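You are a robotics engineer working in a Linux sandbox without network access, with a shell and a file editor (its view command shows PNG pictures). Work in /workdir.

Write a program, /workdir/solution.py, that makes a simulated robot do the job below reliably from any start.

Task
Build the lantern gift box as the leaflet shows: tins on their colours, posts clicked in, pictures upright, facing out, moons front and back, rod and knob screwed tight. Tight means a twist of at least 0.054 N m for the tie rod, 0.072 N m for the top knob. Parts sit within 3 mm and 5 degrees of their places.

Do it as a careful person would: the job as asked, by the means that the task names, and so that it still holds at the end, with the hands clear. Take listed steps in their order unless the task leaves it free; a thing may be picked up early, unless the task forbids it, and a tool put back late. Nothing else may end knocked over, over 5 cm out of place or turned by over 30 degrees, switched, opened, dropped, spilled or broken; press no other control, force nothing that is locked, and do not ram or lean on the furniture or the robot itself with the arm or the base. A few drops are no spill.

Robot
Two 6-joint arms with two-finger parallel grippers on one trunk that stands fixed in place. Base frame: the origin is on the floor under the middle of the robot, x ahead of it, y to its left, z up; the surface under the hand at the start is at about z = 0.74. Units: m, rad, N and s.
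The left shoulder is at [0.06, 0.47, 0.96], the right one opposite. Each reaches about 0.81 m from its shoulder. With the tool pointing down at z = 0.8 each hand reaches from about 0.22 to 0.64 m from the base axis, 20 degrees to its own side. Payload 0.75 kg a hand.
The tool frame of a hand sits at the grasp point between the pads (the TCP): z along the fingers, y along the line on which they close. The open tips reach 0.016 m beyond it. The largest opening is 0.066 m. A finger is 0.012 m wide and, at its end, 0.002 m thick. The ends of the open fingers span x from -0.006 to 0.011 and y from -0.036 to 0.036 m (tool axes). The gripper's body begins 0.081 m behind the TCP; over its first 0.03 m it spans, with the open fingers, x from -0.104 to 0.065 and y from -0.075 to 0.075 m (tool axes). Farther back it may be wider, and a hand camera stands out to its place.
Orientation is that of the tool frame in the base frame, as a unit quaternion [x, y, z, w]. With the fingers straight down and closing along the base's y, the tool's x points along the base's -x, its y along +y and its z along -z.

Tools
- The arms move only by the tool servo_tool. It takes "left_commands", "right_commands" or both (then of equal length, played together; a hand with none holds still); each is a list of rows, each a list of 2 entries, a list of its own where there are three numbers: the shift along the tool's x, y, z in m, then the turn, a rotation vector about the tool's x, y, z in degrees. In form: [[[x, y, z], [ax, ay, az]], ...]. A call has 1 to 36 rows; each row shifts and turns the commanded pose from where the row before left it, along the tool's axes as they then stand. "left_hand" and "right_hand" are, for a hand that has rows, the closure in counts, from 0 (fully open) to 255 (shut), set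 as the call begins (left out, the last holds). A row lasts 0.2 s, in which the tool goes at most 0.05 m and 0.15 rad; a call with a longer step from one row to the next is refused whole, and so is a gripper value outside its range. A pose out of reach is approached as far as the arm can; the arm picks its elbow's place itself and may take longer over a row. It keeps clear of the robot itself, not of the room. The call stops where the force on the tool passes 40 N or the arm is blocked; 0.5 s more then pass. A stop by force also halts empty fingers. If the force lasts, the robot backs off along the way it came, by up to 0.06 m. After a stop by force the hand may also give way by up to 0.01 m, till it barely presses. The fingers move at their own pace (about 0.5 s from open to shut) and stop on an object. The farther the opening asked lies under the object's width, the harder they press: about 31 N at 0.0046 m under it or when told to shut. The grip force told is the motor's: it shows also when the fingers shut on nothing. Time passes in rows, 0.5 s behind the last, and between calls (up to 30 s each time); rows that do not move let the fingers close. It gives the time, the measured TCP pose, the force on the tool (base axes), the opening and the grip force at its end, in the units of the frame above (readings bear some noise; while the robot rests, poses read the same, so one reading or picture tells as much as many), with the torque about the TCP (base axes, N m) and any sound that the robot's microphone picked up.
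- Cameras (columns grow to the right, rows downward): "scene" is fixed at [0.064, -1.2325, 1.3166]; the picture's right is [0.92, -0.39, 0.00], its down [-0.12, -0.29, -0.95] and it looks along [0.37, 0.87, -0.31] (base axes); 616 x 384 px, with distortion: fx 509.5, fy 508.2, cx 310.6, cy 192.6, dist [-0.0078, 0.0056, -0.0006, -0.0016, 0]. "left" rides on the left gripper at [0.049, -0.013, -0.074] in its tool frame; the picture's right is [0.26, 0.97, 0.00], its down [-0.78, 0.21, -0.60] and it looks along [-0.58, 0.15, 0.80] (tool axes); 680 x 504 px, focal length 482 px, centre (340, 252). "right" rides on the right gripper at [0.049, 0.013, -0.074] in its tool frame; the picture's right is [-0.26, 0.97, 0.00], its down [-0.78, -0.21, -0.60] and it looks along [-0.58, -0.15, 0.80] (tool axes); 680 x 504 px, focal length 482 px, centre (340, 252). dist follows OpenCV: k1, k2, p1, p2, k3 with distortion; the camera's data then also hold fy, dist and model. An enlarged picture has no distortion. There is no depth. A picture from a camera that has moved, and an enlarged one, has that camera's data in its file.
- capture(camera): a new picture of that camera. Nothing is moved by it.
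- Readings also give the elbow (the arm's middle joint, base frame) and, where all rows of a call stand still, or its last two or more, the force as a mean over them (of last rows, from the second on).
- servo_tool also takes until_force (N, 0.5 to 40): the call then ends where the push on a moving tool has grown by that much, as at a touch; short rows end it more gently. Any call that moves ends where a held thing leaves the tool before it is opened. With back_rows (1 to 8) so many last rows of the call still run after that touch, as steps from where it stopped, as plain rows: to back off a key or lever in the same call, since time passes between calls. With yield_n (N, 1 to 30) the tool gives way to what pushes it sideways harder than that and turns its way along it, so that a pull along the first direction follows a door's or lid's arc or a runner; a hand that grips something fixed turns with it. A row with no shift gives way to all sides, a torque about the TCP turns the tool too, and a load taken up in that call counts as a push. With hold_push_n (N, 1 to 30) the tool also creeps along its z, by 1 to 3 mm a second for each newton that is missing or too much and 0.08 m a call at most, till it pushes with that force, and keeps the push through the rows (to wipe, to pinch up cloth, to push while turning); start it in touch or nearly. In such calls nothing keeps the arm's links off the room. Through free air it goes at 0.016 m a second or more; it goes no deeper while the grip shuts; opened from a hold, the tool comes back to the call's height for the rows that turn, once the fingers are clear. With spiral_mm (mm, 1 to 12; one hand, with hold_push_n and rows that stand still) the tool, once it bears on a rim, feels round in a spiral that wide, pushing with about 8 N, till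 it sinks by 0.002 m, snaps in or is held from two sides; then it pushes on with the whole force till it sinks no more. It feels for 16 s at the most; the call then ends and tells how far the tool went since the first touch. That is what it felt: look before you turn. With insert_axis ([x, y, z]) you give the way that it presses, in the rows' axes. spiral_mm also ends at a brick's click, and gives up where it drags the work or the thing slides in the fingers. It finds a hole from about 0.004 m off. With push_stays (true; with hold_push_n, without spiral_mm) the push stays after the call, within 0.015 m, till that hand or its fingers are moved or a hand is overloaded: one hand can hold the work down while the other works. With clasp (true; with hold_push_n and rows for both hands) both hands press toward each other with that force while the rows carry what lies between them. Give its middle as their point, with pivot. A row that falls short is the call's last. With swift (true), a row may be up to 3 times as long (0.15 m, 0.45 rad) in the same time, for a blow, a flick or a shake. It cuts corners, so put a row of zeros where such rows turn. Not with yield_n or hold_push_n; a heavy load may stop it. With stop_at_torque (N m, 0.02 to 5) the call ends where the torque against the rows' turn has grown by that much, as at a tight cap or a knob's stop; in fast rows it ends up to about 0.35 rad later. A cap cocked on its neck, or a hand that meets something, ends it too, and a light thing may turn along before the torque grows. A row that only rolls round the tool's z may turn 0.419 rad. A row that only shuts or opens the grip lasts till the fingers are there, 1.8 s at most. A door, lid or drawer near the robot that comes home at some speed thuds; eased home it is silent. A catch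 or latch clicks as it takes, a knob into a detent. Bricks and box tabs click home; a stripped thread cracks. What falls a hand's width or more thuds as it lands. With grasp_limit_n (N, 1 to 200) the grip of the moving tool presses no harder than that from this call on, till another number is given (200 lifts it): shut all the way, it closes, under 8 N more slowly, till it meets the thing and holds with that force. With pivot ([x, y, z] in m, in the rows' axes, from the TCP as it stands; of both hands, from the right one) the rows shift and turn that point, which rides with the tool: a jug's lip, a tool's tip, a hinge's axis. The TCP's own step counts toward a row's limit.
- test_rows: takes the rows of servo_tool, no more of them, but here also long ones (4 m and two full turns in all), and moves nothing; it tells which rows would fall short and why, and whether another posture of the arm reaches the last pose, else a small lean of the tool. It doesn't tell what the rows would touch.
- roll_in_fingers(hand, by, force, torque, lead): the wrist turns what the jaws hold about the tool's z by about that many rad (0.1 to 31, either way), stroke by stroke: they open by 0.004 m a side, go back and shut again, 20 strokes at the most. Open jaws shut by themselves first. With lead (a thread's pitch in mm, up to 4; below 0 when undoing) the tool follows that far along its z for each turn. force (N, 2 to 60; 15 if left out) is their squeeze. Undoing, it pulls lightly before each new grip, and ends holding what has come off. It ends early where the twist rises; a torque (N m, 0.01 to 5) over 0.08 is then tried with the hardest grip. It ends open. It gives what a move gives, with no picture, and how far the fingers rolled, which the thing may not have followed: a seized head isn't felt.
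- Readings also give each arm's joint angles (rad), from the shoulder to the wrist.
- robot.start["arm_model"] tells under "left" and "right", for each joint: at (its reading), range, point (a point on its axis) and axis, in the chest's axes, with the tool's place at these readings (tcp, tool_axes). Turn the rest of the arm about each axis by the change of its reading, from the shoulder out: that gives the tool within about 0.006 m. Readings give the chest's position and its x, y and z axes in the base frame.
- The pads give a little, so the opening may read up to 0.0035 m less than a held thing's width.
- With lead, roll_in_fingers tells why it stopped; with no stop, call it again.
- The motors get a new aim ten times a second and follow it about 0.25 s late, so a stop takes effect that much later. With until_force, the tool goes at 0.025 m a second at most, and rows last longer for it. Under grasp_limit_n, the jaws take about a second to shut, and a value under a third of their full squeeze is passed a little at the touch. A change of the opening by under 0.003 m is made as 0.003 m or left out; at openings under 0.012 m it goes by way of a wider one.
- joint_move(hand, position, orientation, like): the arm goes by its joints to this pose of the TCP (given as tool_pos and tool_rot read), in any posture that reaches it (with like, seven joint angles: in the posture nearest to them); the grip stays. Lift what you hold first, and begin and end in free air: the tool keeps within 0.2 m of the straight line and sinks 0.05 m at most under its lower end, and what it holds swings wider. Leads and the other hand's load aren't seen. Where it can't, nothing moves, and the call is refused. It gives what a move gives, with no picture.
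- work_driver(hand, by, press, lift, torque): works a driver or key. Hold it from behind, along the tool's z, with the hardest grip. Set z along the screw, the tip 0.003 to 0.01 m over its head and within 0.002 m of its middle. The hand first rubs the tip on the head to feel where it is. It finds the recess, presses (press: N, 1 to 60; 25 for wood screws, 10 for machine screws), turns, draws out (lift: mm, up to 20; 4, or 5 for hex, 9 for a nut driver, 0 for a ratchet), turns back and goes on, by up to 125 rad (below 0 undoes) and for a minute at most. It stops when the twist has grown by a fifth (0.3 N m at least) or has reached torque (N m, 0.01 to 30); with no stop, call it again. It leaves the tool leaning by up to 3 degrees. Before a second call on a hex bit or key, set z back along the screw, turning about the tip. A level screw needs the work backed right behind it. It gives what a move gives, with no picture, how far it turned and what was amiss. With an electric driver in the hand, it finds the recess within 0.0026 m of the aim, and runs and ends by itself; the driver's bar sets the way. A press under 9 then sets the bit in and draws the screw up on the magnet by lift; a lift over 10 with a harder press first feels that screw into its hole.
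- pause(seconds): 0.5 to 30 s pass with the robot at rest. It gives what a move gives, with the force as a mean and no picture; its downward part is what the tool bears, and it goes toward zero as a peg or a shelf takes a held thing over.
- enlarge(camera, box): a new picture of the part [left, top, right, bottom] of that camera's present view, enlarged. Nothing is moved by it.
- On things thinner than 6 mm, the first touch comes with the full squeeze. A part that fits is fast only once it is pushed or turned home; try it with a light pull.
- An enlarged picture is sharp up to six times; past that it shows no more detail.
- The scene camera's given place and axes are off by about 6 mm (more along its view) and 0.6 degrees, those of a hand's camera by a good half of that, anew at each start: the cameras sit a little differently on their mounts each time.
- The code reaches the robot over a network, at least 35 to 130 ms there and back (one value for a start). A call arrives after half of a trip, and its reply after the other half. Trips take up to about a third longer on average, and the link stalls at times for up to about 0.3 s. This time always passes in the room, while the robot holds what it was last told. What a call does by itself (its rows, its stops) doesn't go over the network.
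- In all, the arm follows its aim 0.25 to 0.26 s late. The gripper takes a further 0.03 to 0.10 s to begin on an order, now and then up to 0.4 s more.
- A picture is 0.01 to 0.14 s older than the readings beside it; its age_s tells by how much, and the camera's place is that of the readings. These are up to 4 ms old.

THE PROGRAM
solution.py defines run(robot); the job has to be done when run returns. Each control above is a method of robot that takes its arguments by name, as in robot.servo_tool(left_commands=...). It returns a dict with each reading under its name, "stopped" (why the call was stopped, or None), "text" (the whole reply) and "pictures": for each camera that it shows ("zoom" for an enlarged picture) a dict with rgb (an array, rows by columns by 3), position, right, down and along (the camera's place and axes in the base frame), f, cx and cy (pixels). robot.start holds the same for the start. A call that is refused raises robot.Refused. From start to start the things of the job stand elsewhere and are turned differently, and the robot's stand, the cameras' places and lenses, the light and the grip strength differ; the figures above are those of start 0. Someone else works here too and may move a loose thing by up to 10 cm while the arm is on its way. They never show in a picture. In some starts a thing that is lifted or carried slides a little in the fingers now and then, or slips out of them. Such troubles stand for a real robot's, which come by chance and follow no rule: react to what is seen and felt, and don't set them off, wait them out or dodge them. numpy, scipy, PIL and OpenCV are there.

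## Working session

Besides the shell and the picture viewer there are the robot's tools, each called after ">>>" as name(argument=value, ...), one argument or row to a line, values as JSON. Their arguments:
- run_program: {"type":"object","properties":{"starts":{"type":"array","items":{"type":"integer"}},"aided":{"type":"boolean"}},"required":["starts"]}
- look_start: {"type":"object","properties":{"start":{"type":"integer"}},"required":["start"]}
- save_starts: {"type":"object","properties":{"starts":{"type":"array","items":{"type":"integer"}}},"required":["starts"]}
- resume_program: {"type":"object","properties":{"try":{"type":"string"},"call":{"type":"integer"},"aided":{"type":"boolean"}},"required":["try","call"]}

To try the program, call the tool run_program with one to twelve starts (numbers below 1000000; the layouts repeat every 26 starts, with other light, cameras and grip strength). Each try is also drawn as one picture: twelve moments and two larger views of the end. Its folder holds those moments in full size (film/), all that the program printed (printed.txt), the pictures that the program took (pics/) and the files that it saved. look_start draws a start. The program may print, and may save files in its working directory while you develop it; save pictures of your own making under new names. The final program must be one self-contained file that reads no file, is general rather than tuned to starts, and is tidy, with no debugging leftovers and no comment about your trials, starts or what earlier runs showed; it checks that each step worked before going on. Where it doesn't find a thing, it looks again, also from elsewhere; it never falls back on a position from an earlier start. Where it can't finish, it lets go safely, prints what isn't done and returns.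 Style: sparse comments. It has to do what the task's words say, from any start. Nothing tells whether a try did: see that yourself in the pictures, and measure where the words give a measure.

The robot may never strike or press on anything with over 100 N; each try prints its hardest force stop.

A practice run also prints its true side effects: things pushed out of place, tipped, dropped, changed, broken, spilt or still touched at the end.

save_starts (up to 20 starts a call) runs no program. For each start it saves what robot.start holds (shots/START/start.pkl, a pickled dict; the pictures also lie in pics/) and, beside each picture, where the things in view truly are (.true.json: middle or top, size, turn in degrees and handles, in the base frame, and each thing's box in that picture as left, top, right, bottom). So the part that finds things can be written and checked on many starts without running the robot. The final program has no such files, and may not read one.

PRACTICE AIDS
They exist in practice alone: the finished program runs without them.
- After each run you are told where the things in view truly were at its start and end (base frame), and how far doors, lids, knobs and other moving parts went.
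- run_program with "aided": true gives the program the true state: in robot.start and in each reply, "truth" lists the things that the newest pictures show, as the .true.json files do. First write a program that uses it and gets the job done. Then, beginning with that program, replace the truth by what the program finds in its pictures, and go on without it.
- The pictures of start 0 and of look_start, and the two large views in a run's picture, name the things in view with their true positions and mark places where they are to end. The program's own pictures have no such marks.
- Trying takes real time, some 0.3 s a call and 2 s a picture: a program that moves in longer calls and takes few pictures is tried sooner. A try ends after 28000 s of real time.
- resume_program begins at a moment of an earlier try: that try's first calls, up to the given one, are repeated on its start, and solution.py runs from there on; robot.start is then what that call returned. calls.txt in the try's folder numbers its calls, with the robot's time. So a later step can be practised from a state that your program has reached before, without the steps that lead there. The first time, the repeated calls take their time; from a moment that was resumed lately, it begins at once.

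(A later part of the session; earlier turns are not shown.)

```bash
cd /workdir && cat src/g_job.py
```

```text
# ---------------------------------------------------------------- the job

BENCH = np.array([0.28, 0.002])  # where both hands reach the box with their fingers upright
SPOTS = ((0.29, 0.22), (0.29, 0.28), (0.25, 0.25), (0.33, 0.25))  # free table beside it


class Mouth:
    """Where a corner of a held part, its toe, enters a hole. Poses are mm and degrees from there, x toward the toe."""

    def __init__(self, arm, part, base, toe, depth, heading=None):
        self.arm, self.part, self.base = arm, part, base
        self.toe = level(*np.array(toe) * MM, np.arctan2(toe[1], toe[0]) if heading is None else heading)
        self.entry = shifted(part.goal, EZ * depth * MM) @ self.toe
        self.last, self.path = None, []

    @property
    def pose(self):
        return self.base.pose @ self.entry

    @property
    def state(self):
        return untwist(inv(self.pose) @ self.part.pose @ self.toe) / spread(1, 1)

    def tool(self, *x):
        return self.pose @ twist(np.r_[x, np.zeros(6 - len(x))] * spread(1, 1)) @ inv(self.part.T @ self.toe)

    def hover(self, *x):
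        self.arm.move(self.tool(*x), 0.005, still=2)
        self.arm.settle(self.tool(*x), self.pose[:3, 3], (1.2, 1.2, 2), 3)
        self.last = np.r_[self.state, 0, 0, 0]

    def push(self, *x, force=(0, 0, 0), wait=True, step=3.0):
        """Steers the toe toward a pose, with the arm's springs set to press it on with a force (N)."""
        x = np.r_[x, np.zeros(6 - len(x)), force]
        n = int(np.abs((x - self.last) * [1, 1, 1, 1, 1, 1, 3, 3, 1]).max() / step) + 1
        for y in np.linspace(self.last, x, n + 1)[1:]:
            strain = self.arm.strain(self.pose[:3, :3] @ y[6:], apply(self.pose, y[:3] * MM))
            self.path.append(self.arm.solve(self.tool(*y[:6])) + strain)
        self.last = x
        if wait:
            path, self.path = self.path, []
            if self.arm.follow(path, still=1, touching=True):
                self.last = np.r_[self.state, 0, 0, 0]
            note("      push", x[:6], x[6:], "->", self.state, self.arm.force)  #dbg
        return self.state

    def wiggle(self, z, enough):
        """Pushes down, and to all sides in turn, till the toe has sunk far enough."""
        back = -3 * unit(self.push(0, 0, z, force=(0, 0, -1.5))[:2])
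        for R in (np.eye(3), *quarters()[1:], 1.7 * np.eye(3)):
            if self.state[2] > enough:
                x, y = R[:2, :2] @ back
                self.push(x, y, z, force=(0.2 * x, 0.2 * y, -1.5))
        return self.state[2] <= enough

    def glide(self, depths):
        """Lets the part down in stages, as long as it runs freely."""
        for z in depths:
            sag = self.arm.sag
            stopped = self.arm.move(self.tool(0, 0, z), 0.006)
            note("      slide", self.state, self.arm.force)  #dbg
            if stopped or self.state[2] > z + 6:
                self.arm.sag = self.arm.sag if stopped else sag
                self.arm.ease()
                return

    def withdraw(self, height):
        self.arm.ease()
        self.arm.lift((height - min(self.state[2], 0)) * MM, step=0.004, still=3)


def way_through(*stops):
    return [blend(a, b, s) for a, b in zip(stops, stops[1:])
            for s in np.linspace(0, 1, int(norm(untwist(inv(a) @ b) * [1, 1, 1, 0, 0, 0.15]) / 0.012) + 2)[1:]]


class Job(Kit):
    def slide(self, arms, body, holds, poses):
        """Drags a body over the table through these poses, by the best of the holds (cost, the fingertips' place, width)."""
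        start, grips = body.T, []
        for arm, (cost, hold, width), tilt in itertools.product(arms, holds, (10, 20, 30, 36, 44)):
            R = hold[:3, :3] @ aim(0, tilt * DEG)
            G = frame(hold[:3, 3] - R @ FINGERTIP, R)
            path = arm.sweep([shifted(start, EZ * 0.04) @ G] + [shifted(T @ G, EZ * 0.002) for T in [start] + poses])
            share = (len(path) - 2) / len(poses)
            if arm.load is None and share > 0.3 and self.gap(arm, path[1], [body, *arm.mate.bodies], width + 0.02) > 0.002:
                cost += tilt + 20 * np.abs(path)[:, 3].max() + 100 * arms.index(arm) + (share < 1) * (150 - 100 * share)
                grips.append((cost, arm, G, width, path))
        if not grips:
            raise Trouble(f"the {body.name} is out of reach")
        _, arm, G, width, path = min(grips, key=lambda g: g[0])
        note("   hold", arm.side, G[:3, 3] / MM, G[:3, 2])  #dbg
        self.rest(arm.mate)
        arm.grip(width + 0.025)
        self.travel(arm, path[0])
        self.confirm(arm, body)
        arm.settle(shifted(start @ G, EZ * 0.026), within=(2, 2, 3))
        arm.move(start @ G, 0.005)
        arm.settle(start @ G, within=(2, 2, 1.5))
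        arm.grip(0.0)
        note("pinch", arm.opening, arm.force)  #dbg
        if abs(arm.opening - width) > 0.008:
            raise Missing(body, "isn't between the fingers")
        self.calibration.forget(body)
        try:
            arm.drag(path[2:])
        finally:
            T = arm.pose @ inv(G)
            body.T = level(*T[:2, 3], start[2, 3], yaw_of(T))
        arm.ease()
        arm.grip(width + 0.02)
        arm.lift(0.05)
        arm.grip(0.066)

    def way_to_bench(self):
        """Poses of the base on its way along the rack to the bench."""
        base, start = self.base, self.base.T
        square_on = yaw_of(start) - wrap(yaw_of(start) - yaw_of(self.rack.T), np.pi / 2)
        end = level(*BENCH, TABLE + FEET, yaw_of(start) - wrap(yaw_of(start), np.pi / 2))
        x = apply(inv(self.rack.T), start[:3, 3])[0]
        skin = base.shape.skin[base.shape.skin[:, 2] > 0.01]

        def lane(y):
            return [level(*apply(self.rack.T, (at, y, 0))[:2], TABLE + FEET, square_on) for at in (x - 0.02, min(x - 0.03, -0.225))]

        def risk(poses):
            room = [min(b.shape.gap(apply(inv(b.pose) @ T, skin), 0.03) for b in self.things if not b.rides_on(base)) for T in poses]
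            return np.sum(np.exp(-np.array(room) / 0.005) + 0.01)
        return min([way_through(start, end)] + [way_through(start, *lane(y), end) for y in np.arange(-0.24, -0.3, -0.01)], key=risk)

    def place_base(self, within=0.007):
        """Slides the base to the bench, by the web between two wells or by something on it, and measures it there."""
        base, turns = self.base, [frame(R=R) for R in quarters()]
        for attempt in range(3):
            if norm(base.place[:2] - BENCH) < (0.007 if attempt else within) and abs(wrap(yaw_of(base.T), np.pi / 2)) < 7 * DEG:
                return
            holds = [(3 * side, A @ frame(np.array([side * WELL, 0, DECK - 9]) * MM), 0.017) for A in turns for side in (-1, 1)]
            holds += [(40 * (1 + (part.name == "tin")), part.T @ frame(EZ * (part.shape.skin[:, 2].max() - 0.02)) @ A, part.width)
                      for part in self.family(base, ("base", "panel")) for A in turns]
            self.slide([self.right, self.left], base, holds, self.way_to_bench())
            for arm in (self.right, self.left):
                if arm.load is None:
                    self.rest(arm.mate)
                    looks = [((-70 * arm.sign,), 0.28, (15,)), ((-130 * arm.sign, -120 * arm.sign), 0.28, (10,))]
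                    self.calibrate(arm, base, self.family(base, ["panel"]), EZ * DECK * MM, looks, 1)
            note("   bench", base.place / MM, yaw_of(base.T) / DEG)  #dbg

    def slide_rack(self, goal):
        """Slides the rack by the web between two of its empty holes."""
        webs = [(-y / 5, frame(np.array([TIN_SLOTS[0][0], y, RACK_TOP - 7]) * MM), 0.025) for y in (-68, 0, 68)]
        self.slide([self.left], self.rack, webs, way_through(self.rack.T, goal))
        self.relocate(self.rack)
        note("   rack at", self.rack.place / MM, yaw_of(self.rack.T) / DEG, "for", goal[:2, 3] / MM, yaw_of(goal) / DEG)  #dbg

    def bring_rack(self, panel, grips):
        """Draws the rack nearer and turns it a little, if the panel is beyond the arm's reach."""
        rack, arm = self.rack, self.left

        def stretch(T, panel):
            return min(arm.chain.stretch(shifted(T @ panel.slot @ G, EZ * 0.03)) for G in grips)
        for attempt in range(3):
            if panel.parent is not rack or stretch(rack.T, panel) < 0.972:
                return
            self.rack_home = rack.T if self.rack_home is None else self.rack_home
            shifts = sorted(itertools.product(range(0, -120, -5), range(0, 100, 5)), key=norm)
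            goals = (level(*rack.place[:2] + np.array(shift) * MM, TABLE, 15 * DEG) for shift in shifts)
            goal = next((T for T in goals if all(stretch(T, other) < 0.95 for other in self.panels if other.parent is rack)
                         and self.base.shape.gap(apply(inv(self.base.T) @ T, rack.shape.skin), 0.03) > 0.02), None)
            if goal is None:
                raise Trouble("the panels are out of reach")
            self.slide_rack(goal)

    def return_rack(self):
        for attempt in range(3):
            if self.rack_home is None or norm(untwist(inv(self.rack_home) @ self.rack.T) / spread(20, 12)) < 1:
                return
            self.slide_rack(self.rack_home)

    def grasp(self, arm, part, G, opening, axial=False):
        T = part.pose @ G
        back = (-T[:3, 2] if axial else EZ) * (apply(part.pose, part.shape.skin)[:, 2].max() - T[2, 3] + 0.026)
        arm.grip(opening)
        self.travel(arm, arm.solve(shifted(T, back), np.zeros(6)))
        self.confirm(arm, part)
        T = part.pose @ G
        arm.settle(shifted(T, back), within=(1.5, 1.5, 6), tries=3)
        arm.move(T, 0.01, still=2)
        arm.settle(T, within=(1.5, 1.5, 3), tries=3)
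        before = arm.pose  #dbg
        arm.grip(0.0)
        note("   gripped", arm.opening / MM, untwist(inv(before) @ arm.pose) / spread(1, 1))  #dbg
        if not 0.4 * part.width < arm.opening < part.width + 0.004:
            raise Missing(part, "isn't between the fingers")

    @staticmethod
    def shut_on(arm, pose, G):
        """The pose in the hand of a part that stood so, once the fingers have centred it."""
        return twist(untwist(inv(arm.pose) @ pose @ G) * [1, 0, 1, 0, 1, 0]) @ inv(G)

    def take(self, arm, part, options, opening, lifts, release=None, axial=False):
        """Picks a part up by the best of the options; gives the grip and the place that go with it."""
        G, place = self.choose(arm, part, options, opening, lifts, release)
        self.grasp(arm, part, G, opening, axial)
        part.origin, stocked = part.pose, part.parent is self.rack
        part.parent, part.T, arm.load = arm.hand, self.shut_on(arm, part.origin, G), part
        arm.lift(lifts[0])
        if not stocked:
            self.back_off(arm)
        return G, place

    def hold(self, arm, part, options, opening, lifts, release=None):
        """Gets a part into the hand, with a grip that serves to build it in."""
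        if arm.load is None:
            part.grip, place = self.take(arm, part, options, opening, lifts, release)
            part.goal = inv(self.base.pose) @ place
        elif self.has_slid(part):
            self.regrip(arm, part)

    def has_slid(self, part):
        change = untwist(part.T @ part.grip)
        return norm(change[:3]) > 0.011 or norm(change[3:]) > {"rod": 2.5, "knob": 6}.get(part.name, 9) * DEG

    def mind(self, arm, part, floor=0.0):
        if self.watch(arm, part, floor) < 0.35:
            raise Trouble(f"the {part.name} doesn't show in the fingers")
        if self.has_slid(part):
            raise Trouble(f"the {part.name} has slid in the fingers")

    def regrip(self, arm, part):
        """Stands the part on the table, where the loosened fingers keep it upright while they go over to its grip."""
        held, G, opening = inv(part.T), part.grip, part.width + 0.011
        spots = [level(x, y, TABLE, yaw * DEG) for x, y in SPOTS for yaw in range(-180, 180, 30)] if arm is self.left else [part.origin]
        spot = max(spots, key=lambda S: self.ease_of(arm, [shifted(S, EZ * 0.035) @ held] + [S @ blend(held, G, s) for s in (0, 0.5, 1)], opening=opening)
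                   + self.room_for(part, S, 0.02) / MM + self.whim())
        note("   spot", spot[:3, 3], yaw_of(spot) / DEG)  #dbg
        self.travel(arm, arm.solve(shifted(spot, EZ * 0.035) @ held, np.zeros(6)))
        arm.grip(0.0, 10)
        arm.move(shifted(spot, -EZ * 0.001) @ held, 0.005, still=2)
        note("   stood", untwist(inv(spot) @ part.pose) / spread(1, 1), arm.force)  #dbg
        spot = level(*part.place[:2], spot[2, 3], yaw_of(part.pose))
        arm.ease()
        if part.name in ("post", "rod"):
            arm.grip(0.0, 4)
        else:
            arm.grip(opening)
        arm.move(spot @ G, 0.01, still=2)
        arm.settle(spot @ G, within=(1.5, 1.5, 2), tries=3)
        part.T = self.shut_on(arm, spot, G)
        arm.grip(0.0)
        arm.lift(0.03)

    def put_down(self, arm, part, place):
        T = shifted(place, EZ * -0.001) @ inv(part.T)
        self.travel(arm, arm.solve(shifted(T, EZ * 0.035), np.zeros(6)))
        arm.settle(shifted(T, EZ * 0.025), T[:3, 3], tries=2)
        arm.move(T, 0.005, still=2)
        arm.settle(T, place[:3, 3], (3, 3, 1.5), 2)
        arm.ease()
        part.parent, part.T, arm.load = None, place, None
        arm.grip(part.width + 0.025)
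        arm.lift(0.05)

    def release(self, arm, part, opening, lift):
        T = arm.pose
        arm.ease()
        arm.load = None
        part.parent, part.T = self.base, part.goal
        arm.grip(opening)
        arm.lift(lift, T)
        if not self.seated(arm.mate, part):
            raise Missing(part, "isn't in its place")

    def observe(self, arm, points, poses, stay=True):
        """Puts the other hand's camera where it sees the points and stays out of the way of these poses."""
        closing = np.arctan2(poses[0][1, 1], poses[0][0, 1]) / DEG
        azimuths = sorted(range(20, 170, 10), key=lambda a: abs(wrap(arm.sign * a - closing, 180)) + 0.6 * abs(a - 90))
        ghosts = [body for T in poses for body in arm.ghost(arm.solve(T, np.zeros(6)))]
        if arm.mate.opening < 0.05:
            arm.mate.grip(0.066)
        waiting = arm.q
        self.travel(arm.mate, self.viewpoint(arm.mate, points, arm.sign * np.array(azimuths), (0.27, 0.32, 0.38), (15, 25, 5),
                                             (arm.load,), ghosts, stay and not self.stray), still=4)
        if np.abs(arm.q - waiting).max() > 0.05:
            self.travel(arm, waiting, make_way=False)

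    def ease_of(self, arm, poses, ignore=(), opening=None):
        """Room and comfort of the arm at these poses; higher is better."""
        joints = [arm.chain.solve(T, 0.0, 0.98) for T in poses]
        if any(q is None for q in joints):
            return -np.inf
        return min(self.gap(arm, q, [*ignore, *arm.mate.bodies], opening, 0.01, False) / MM
                   - abs(q[3]) - 3 * arm.chain.stretch(T) - 4 * max(0, 0.7 - q[4]) - 20 * max(0, abs(q[5]) - 2.4) for q, T in zip(joints, poses))
< truncated lines 293-346 >
...ts[:i])),
                         key=lambda p: apply(self.base.pose, p) @ [0.2, 1, 0])
            grips = [(tilt + h / 3, frame(EZ * h * MM, aim(heading * DEG, tilt * DEG)))
                     for heading in (-90, 0, 90) for tilt in (0, 5, 12, 20, 28) for h in (90, 110, 125)]
            places = [self.base.pose @ level(*socket, k * np.pi / 2) for k in range(4)]
            self.hold(arm, post, [(*grip, place) for grip in grips for place in places], 0.034, (0.045, 0.08))
            mouth = self.lead_in(arm, post, TENON, square(5.9, 0), 15, 2.4)
            arm.snapped = False
            for force in (8, 13, 18, 23, 28):
                if mouth.push(0, 0, -TENON, force=(0, 0, -force))[2] < -TENON - 4 or arm.snapped:
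                    break
            note("   snapped", arm.snapped, force, mouth.state)  #dbg
            post.fast = arm.snapped
            if not post.fast:
                self.watch(arm, post)
                if norm(mouth.state[:2]) > 3 or mouth.state[2] > -7:
                    raise Trouble("a post doesn't sink into its socket")
            self.release(arm, post, 0.034, 0.17 - post.grip[2, 3])
        if not post.fast:
            self.press_home(arm, post)

    def press_home(self, arm, post):
        """Presses on a post's top with the shut fingers till it clicks."""
        top, R = apply(post.pose, EZ * POST_HEIGHT * MM), (post.pose @ post.grip)[:3, :3]
        T = frame(top - R @ FINGERTIP, R)
        self.travel(arm, arm.solve(shifted(T, EZ * 0.02), np.zeros(6)))
        arm.grip(0.0)
        arm.settle(shifted(T, EZ * 0.008), top + EZ * 0.008, (1, 1, 3), 4)
        arm.snapped = False
        arm.follow(arm.line(T, 0.003), touching=True)
        for force in (8, 14, 20, 26, 32):
            if arm.snapped or arm.follow([arm.solve(T) + arm.strain(-force * EZ, top)], touching=True):
                break
        note("   pressed", arm.snapped, force, arm.force, untwist(inv(T) @ arm.pose) / spread(1, 1))  #dbg
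        arm.ease()
        arm.lift(0.025)
        post.fast = arm.snapped
        if not post.fast:
            raise Trouble("a post doesn't click")

    def seek(self, mouth):
        """Rubs a held nut over the end of its screw till it drops on."""
        arm, part = mouth.arm, mouth.part
        for attempt in range(6):
            self.mind(arm, part)
            mouth.hover(0, 0, 3)
            mouth.push(0, 0, 0, wait=False)
            depth = mouth.push(0, 0, -0.5, force=(0, 0, -2))[2]
            for n, x in enumerate((0, 0.8, 1.6, 0, -0.8, -1.6)):
                if depth > -1.3:
                    depth = mouth.push(x, 2.5 * (-1) ** n, -1, force=(0, 0.7 * (-1) ** n, -2), step=1.5)[2]
            mouth.push(0, 0, -2.5, force=(0, 0, -5 if depth < -1.3 else -2))
            self.mind(arm, part, 0.007)
            note("   seen", mouth.state)  #dbg
            if -6 < mouth.state[2] < -1.8 and norm(mouth.state[:2]) < 2.5:
                part.parent, part.T, arm.load = self.base, part.goal, None
                return
            mouth.withdraw(8)
        raise Trouble(f"the {part.name} doesn't find its thread")

    def screw(self, arm, part, free_run, tight, squeeze=200):
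        """Screws a part down; near its seat in short strokes, since slipping fingers soon wander off it."""
        height, twists = (part.pose @ part.grip)[2, 3] + 0.006, []

        def centre(within):
            arm.settle(frame((*self.base.place[:2], height), aim(yaw_of(arm.pose @ frame(R=aim(0).T)))), within=(within, within, 4), tries=3)
        while len(twists) < 32:
            turn, before = min(2.7 - arm.wound, max(0.45, free_run - part.turned)), arm.wound
            if turn > 0.5:
                if arm.roll(turn, turn / (2 * np.pi) * MM, 0.2, stop_at_torque=0.04):
                    free_run = min(free_run, part.turned + 6)
                else:
                    part.drags.append(arm.torque[2])
            else:
                arm.roll(turn, 0.0, 0.06)
                twists.append(arm.torque[2] - np.median(part.drags or [0.1]))
            part.turned += arm.wound - before
            note("   turned", round(part.turned, 2), arm.torque[2], arm.opening, np.array(twists[-1:]))  #dbg
            arm.grip(part.width + 0.02)
            if len(twists) > 3 and np.mean(twists[-4:]) > 0.8 * tight and sorted(twists)[-2] > 1.3 * tight:
                break
            if arm.wound > 2.1:
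                centre(3)
                arm.roll(-2.7 - arm.wound)
            centre(1.3)
            arm.grip(0.0, squeeze)
            if arm.opening < 0.4 * part.width:
                raise Missing(part, "isn't between the fingers")
            arm.follow([arm.q + arm.strain(-4 * EZ, arm.pose[:3, 3])], touching=True, still=0)
        else:
            arm.grip(part.width + 0.02)
            if np.mean(twists[-12:]) < 0.7 * tight:
                raise Trouble(f"the {part.name} doesn't get tight")
        arm.lift(part.shape.skin[:, 2].max() + 0.025 - part.grip[2, 3])
        if not self.seated(arm.mate, part):
            raise Missing(part, "isn't in its place")

    def place_rod(self):
        arm, rod = self.left, self.rod
        if rod.parent is self.base:
            self.grasp(arm, rod, rod.grip, 0.034)
        else:
            square_on, foot = wrap(yaw_of(self.base.T), np.pi / 2), apply(self.base.pose, EZ * DECK * MM)
            options = [(h / 3, frame(EZ * h * MM, aim(heading * DEG)), level(*foot, square_on - heading * DEG))
                       for heading in range(-180, 180, 15) for h in (162, 175, 190)]
            self.hold(arm, rod, options, 0.034, (0.035, 0.08))
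            mouth = Mouth(arm, rod, self.base, (0, 0, 0), STUD, square_on - yaw_of(self.base.pose @ rod.goal))
            self.travel(arm, arm.solve(mouth.tool(0, 0, 75), np.zeros(6)))
            self.observe(arm, [mouth.pose[:3, 3] + np.array(p) * MM for z in (2, 20, 40) for p in square(4, z)], [mouth.tool(0)])
            self.mind(arm, rod)
            mouth.hover(0, 0, 14)
            self.seek(mouth)
        self.screw(arm, rod, 35, 0.054)

    @staticmethod
    def edge_grip(offset, tilt, depth):
        """On a panel's top edge, the hand tilted in the panel's plane."""
        return frame(np.array([0, offset, PANEL_HEIGHT - depth]) * MM, aim(-np.pi / 2, tilt * DEG))

    def find_grooves(self, mouth, tip):
        """One low corner of the panel finds its groove first, then the other."""
        mouth.hover(-2, 0, 4, 0, tip)
        mouth.push(-2, 0, 0, 0, tip, wait=False)
        if not any(mouth.push(-2, y, -2, 0, tip, force=(0, 0.25 * y, -2), step=1.5)[2] < -2.5 for y in (0, 2.5, -2.5)):
            return False
        if not any(mouth.push(0.5, y, -7, 0, tip, force=(1.2, 0.2 * y, -1.5), step=1.5)[0] > -2 for y in (0, 2.5, -2.5)):
            return False
        for yaw in (0, 1.5, -1.5, 2.5, -2.5):
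            state = mouth.push(0.5, 0, -9, 0, 0.5, yaw, force=(1.0, 0, -2), step=1.0)
            if state[2] + 2.1 * state[4] < -3:
                break
        self.watch(mouth.arm, mouth.part)
        x, y, z, _, tip, yaw = mouth.state
        note("   seen", mouth.state)  #dbg
        return (max(z, z + 2.1 * tip) < -2 and max(abs(x), abs(y), abs(y - 2.1 * yaw)) < 5
                and mouth.push(0, 0, -18, force=(0, 0, -1.5), step=5)[2] < -13)

    def slot_panel(self, arm, panel):
        depth, tip = POST_HEIGHT - TENON, 3.0
        mouth = max((Mouth(arm, panel, self.base, (0, y, 0), depth) for y in (-60.4, 60.4)),
                    key=lambda m: self.ease_of(arm, [m.tool(-2, 0, 24, 0, tip)]))
        self.travel(arm, arm.solve(mouth.tool(-2, 0, 24, 0, tip), np.zeros(6)))
        points = [apply(mouth.pose, np.array([x, y, z]) * MM) for x in (5, -10, -110, -126) for y in (-4, 4) for z in (2, 40)]
        self.observe(arm, points, [mouth.tool(0, 0, 10), mouth.tool(0, 0, -depth)], False)
        for attempt in range(4):
            self.mind(arm, panel)
            if self.find_grooves(mouth, tip):
                break
            mouth.withdraw(12)
        else:
            raise Trouble("a panel doesn't find its grooves")
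        mouth.glide((-35, -55, -75, -95, -112, 5 - depth))
        self.watch(arm, panel)
        note("   seen", mouth.state)  #dbg
        if mouth.state[2] > 10 - depth or norm(mouth.state[:2]) > 8:
            raise Trouble("a panel sticks in its grooves")
        self.release(arm, panel, 0.03, 0.05)

    def place_panel(self, i):
        arm, panel = self.left, self.panels[i]
        if panel.parent is self.base:
            return
        if arm.load is None:
            sides = [frame(R=R) @ frame(np.array([-SOCKET, 0, DECK]) * MM) for R in quarters()]
            sides = [T for T in sides if (abs(T[:3, 0] @ self.front) > 0.5) == (panel in self.moons)
                     and not any(other.parent is self.base and np.allclose(other.T, T) for other in self.panels)]
            panel.goal = min(sides, key=lambda T: apply(self.base.pose @ T, (0, 0, 0)) @ [-1, 1, 0])
            panel.grip = None
            options = [((offset == 0) * 5 - depth, self.edge_grip(offset, tilt, depth), None) for offset in (0, 20, 40) for tilt in (25, 35, 45) for depth in (9, 16)]
            self.bring_rack(panel, [G for _, G, _ in options])
            self.take(arm, panel, options, 0.04, (0.028, 0), axial=True)
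        place = self.base.pose @ panel.goal

        def ease(G):
            return self.ease_of(arm, [shifted(place @ G, EZ * h) for h in (0.003, 0.157)], [panel], 0.012)
        if panel.grip is None or ease(panel.grip) == -np.inf:
            grips = [(depth, self.edge_grip(offset, tilt, depth)) for offset in (-15, 0, 15) for tilt in (-35, -25, 25, 35, 45, 52) for depth in (9, 16)]
            panel.grip = max(grips, key=lambda g: 0.25 * g[0] + ease(g[1]))[1]
        note("   side", place[:3, 3], panel.grip[:3, 3] / MM, panel.grip[:3, 2])  #dbg
        if self.has_slid(panel):
            self.regrip(arm, panel)
        self.slot_panel(arm, panel)

    def place_roof(self, roof, size, rest):
        """Threads a roof over the rod, down to what it rests on, so many mm above the deck."""
        arm, depth, (_, _, eave, _, foot, _) = self.right, ROD_HEIGHT - rest, size
        if roof.parent is self.base:
            return
        if arm.load is None and roof.grip is None:
            self.find_roofs([roof])
        goal, opening, turns = frame(EZ * (DECK + rest - eave) * MM), roof.width + 0.02, [frame(R=R) for R in quarters()]
        options = [(tilt, A @ frame(EZ * (foot + 17) * MM, aim(0, tilt * DEG)), self.base.pose @ goal @ B)
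                   for A in turns for B in turns for tilt in range(5, 35, 5)]
        self.hold(arm, roof, options, opening, (0.06, (depth + 25) * MM))
        mouth = Mouth(arm, roof, self.base, (0, 0, eave), depth, 0.0)
        self.travel(arm, arm.solve(mouth.tool(0, 0, eave + 16), np.zeros(6)))
        points = [self.base.place + np.array(p) * MM for z in (DECK + 70, DECK + 135, DECK + ROD_HEIGHT + 20) for p in square(80, z)]
        self.observe(arm, points, [mouth.tool(0, 0, 20), mouth.tool(0, 0, -depth)], False)
        for attempt in range(4):
            self.mind(arm, roof)
            mouth.hover(0, 0, 4)
            if mouth.wiggle(-6, -3.5) and mouth.wiggle(-26, -21.5):
                break
            mouth.withdraw(10)
        else:
            raise Trouble(f"the {roof.name} doesn't go over the rod")
        rim = eave - depth
        mouth.glide(np.linspace(-26, rim + 6, int(depth / 20) + 1)[1:])
        for attempt in range(3):
            self.watch(arm, roof)
            if mouth.state[2] > rim + 16:
                raise Trouble(f"the {roof.name} sticks on the rod")
            mouth.last = np.r_[mouth.state, 0, 0, 0]
            if any(mouth.push(0, 0, rim - 3, 0, 0, yaw, force=(0, 0, -1.5), step=1.5)[2] < rim - 2 for yaw in (0, 1, -1, 2, -2, 3, -3)):
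                mouth.push(0, 0, -depth, force=(0, 0, -3))
            self.watch(arm, roof)
            note("   seen", mouth.state)  #dbg
            if mouth.state[2] < 2.5 - depth:
                break
            arm.ease()
            arm.lift(0.005, step=0.004, still=2)
        else:
            raise Trouble(f"the {roof.name} doesn't settle")
        self.release(arm, roof, opening, (depth - foot + 30) * MM)

    def stand_knob(self):
        """Takes the lying knob with the hand tilted one way, and stands it on the table with the hand tilted the other."""
        arm, knob = self.right, self.knob
        middle, axis = apply(knob.T, KNOB_MIDDLE), knob.T[:3, 2]
        side = unit(np.cross(EZ, axis))
        R = np.c_[np.cross(side, axis), side, axis]
        knob.T = frame(middle - R @ KNOB_MIDDLE, R)

        def grip(tilt, roll):
            R = aim(0, tilt * DEG, roll)
            return frame(KNOB_MIDDLE - 0.009 * R[:, 2], R)
        spots = [level(0.31, y, TABLE, yaw * DEG) for y in (-0.27, -0.35) for yaw in range(0, 360, 30)]
        options = [(0, G, spot) for G in (grip(52, 0), grip(40, np.pi)) for spot in spots]
        lying = [level(0.36, -0.3, TABLE + 0.0144, yaw * DEG) @ frame(R=rot(EY * np.pi / 2)) @ frame(-KNOB_MIDDLE) for yaw in (-45, 0, 60, 120)]
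        options += [(200, grip(90, roll), place) for roll in (0, np.pi) for place in lying]
        knob.grip = None
        self.put_down(arm, knob, self.take(arm, knob, options, 0.056, (0.05, 0.04))[1])

    def place_knob(self):
        arm, knob = self.right, self.knob
        if knob.parent is self.base:
            self.grasp(arm, knob, knob.grip, 0.056)
        else:
            if knob not in self.things:
                self.find_knob()
            if arm.load is not None and knob.grip is None:
                self.put_down(arm, knob, knob.origin)
            for attempt in range(4):
                if arm.load is None and knob.T[2, 2] < 0.9:
                    self.stand_knob()
                    if not self.study_knob(apply(knob.T, KNOB_MIDDLE)):
                        raise Missing(knob)
            if arm.load is None:
                if knob.T[2, 2] < 0.9:
                    raise Trouble("the knob won't stand")
                knob.T = frame(apply(knob.T, KNOB_MIDDLE) - KNOB_MIDDLE)
            square_on, foot = wrap(yaw_of(self.base.T), np.pi / 2), apply(self.base.pose, EZ * (DECK + KNOB_SEAT) * MM)
            options = [(0, frame(EZ * 0.028, aim(heading * DEG)), level(*foot, square_on - heading * DEG)) for heading in range(-180, 180, 15)]
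            self.hold(arm, knob, options, 0.056, (0.04, 0.025))
            mouth = Mouth(arm, knob, self.base, (0, 0, 0), ROD_HEIGHT - KNOB_SEAT, square_on - yaw_of(self.base.pose @ knob.goal))
            self.travel(arm, arm.solve(mouth.tool(0, 0, 16), np.zeros(6)))
            self.observe(arm, [mouth.pose[:3, 3] + np.array(p) * MM for z in (-30, -5, 20) for p in square(16, z)], [mouth.tool(0)], False)
            self.seek(mouth)
        self.screw(arm, knob, 39, 0.072, 14)
```

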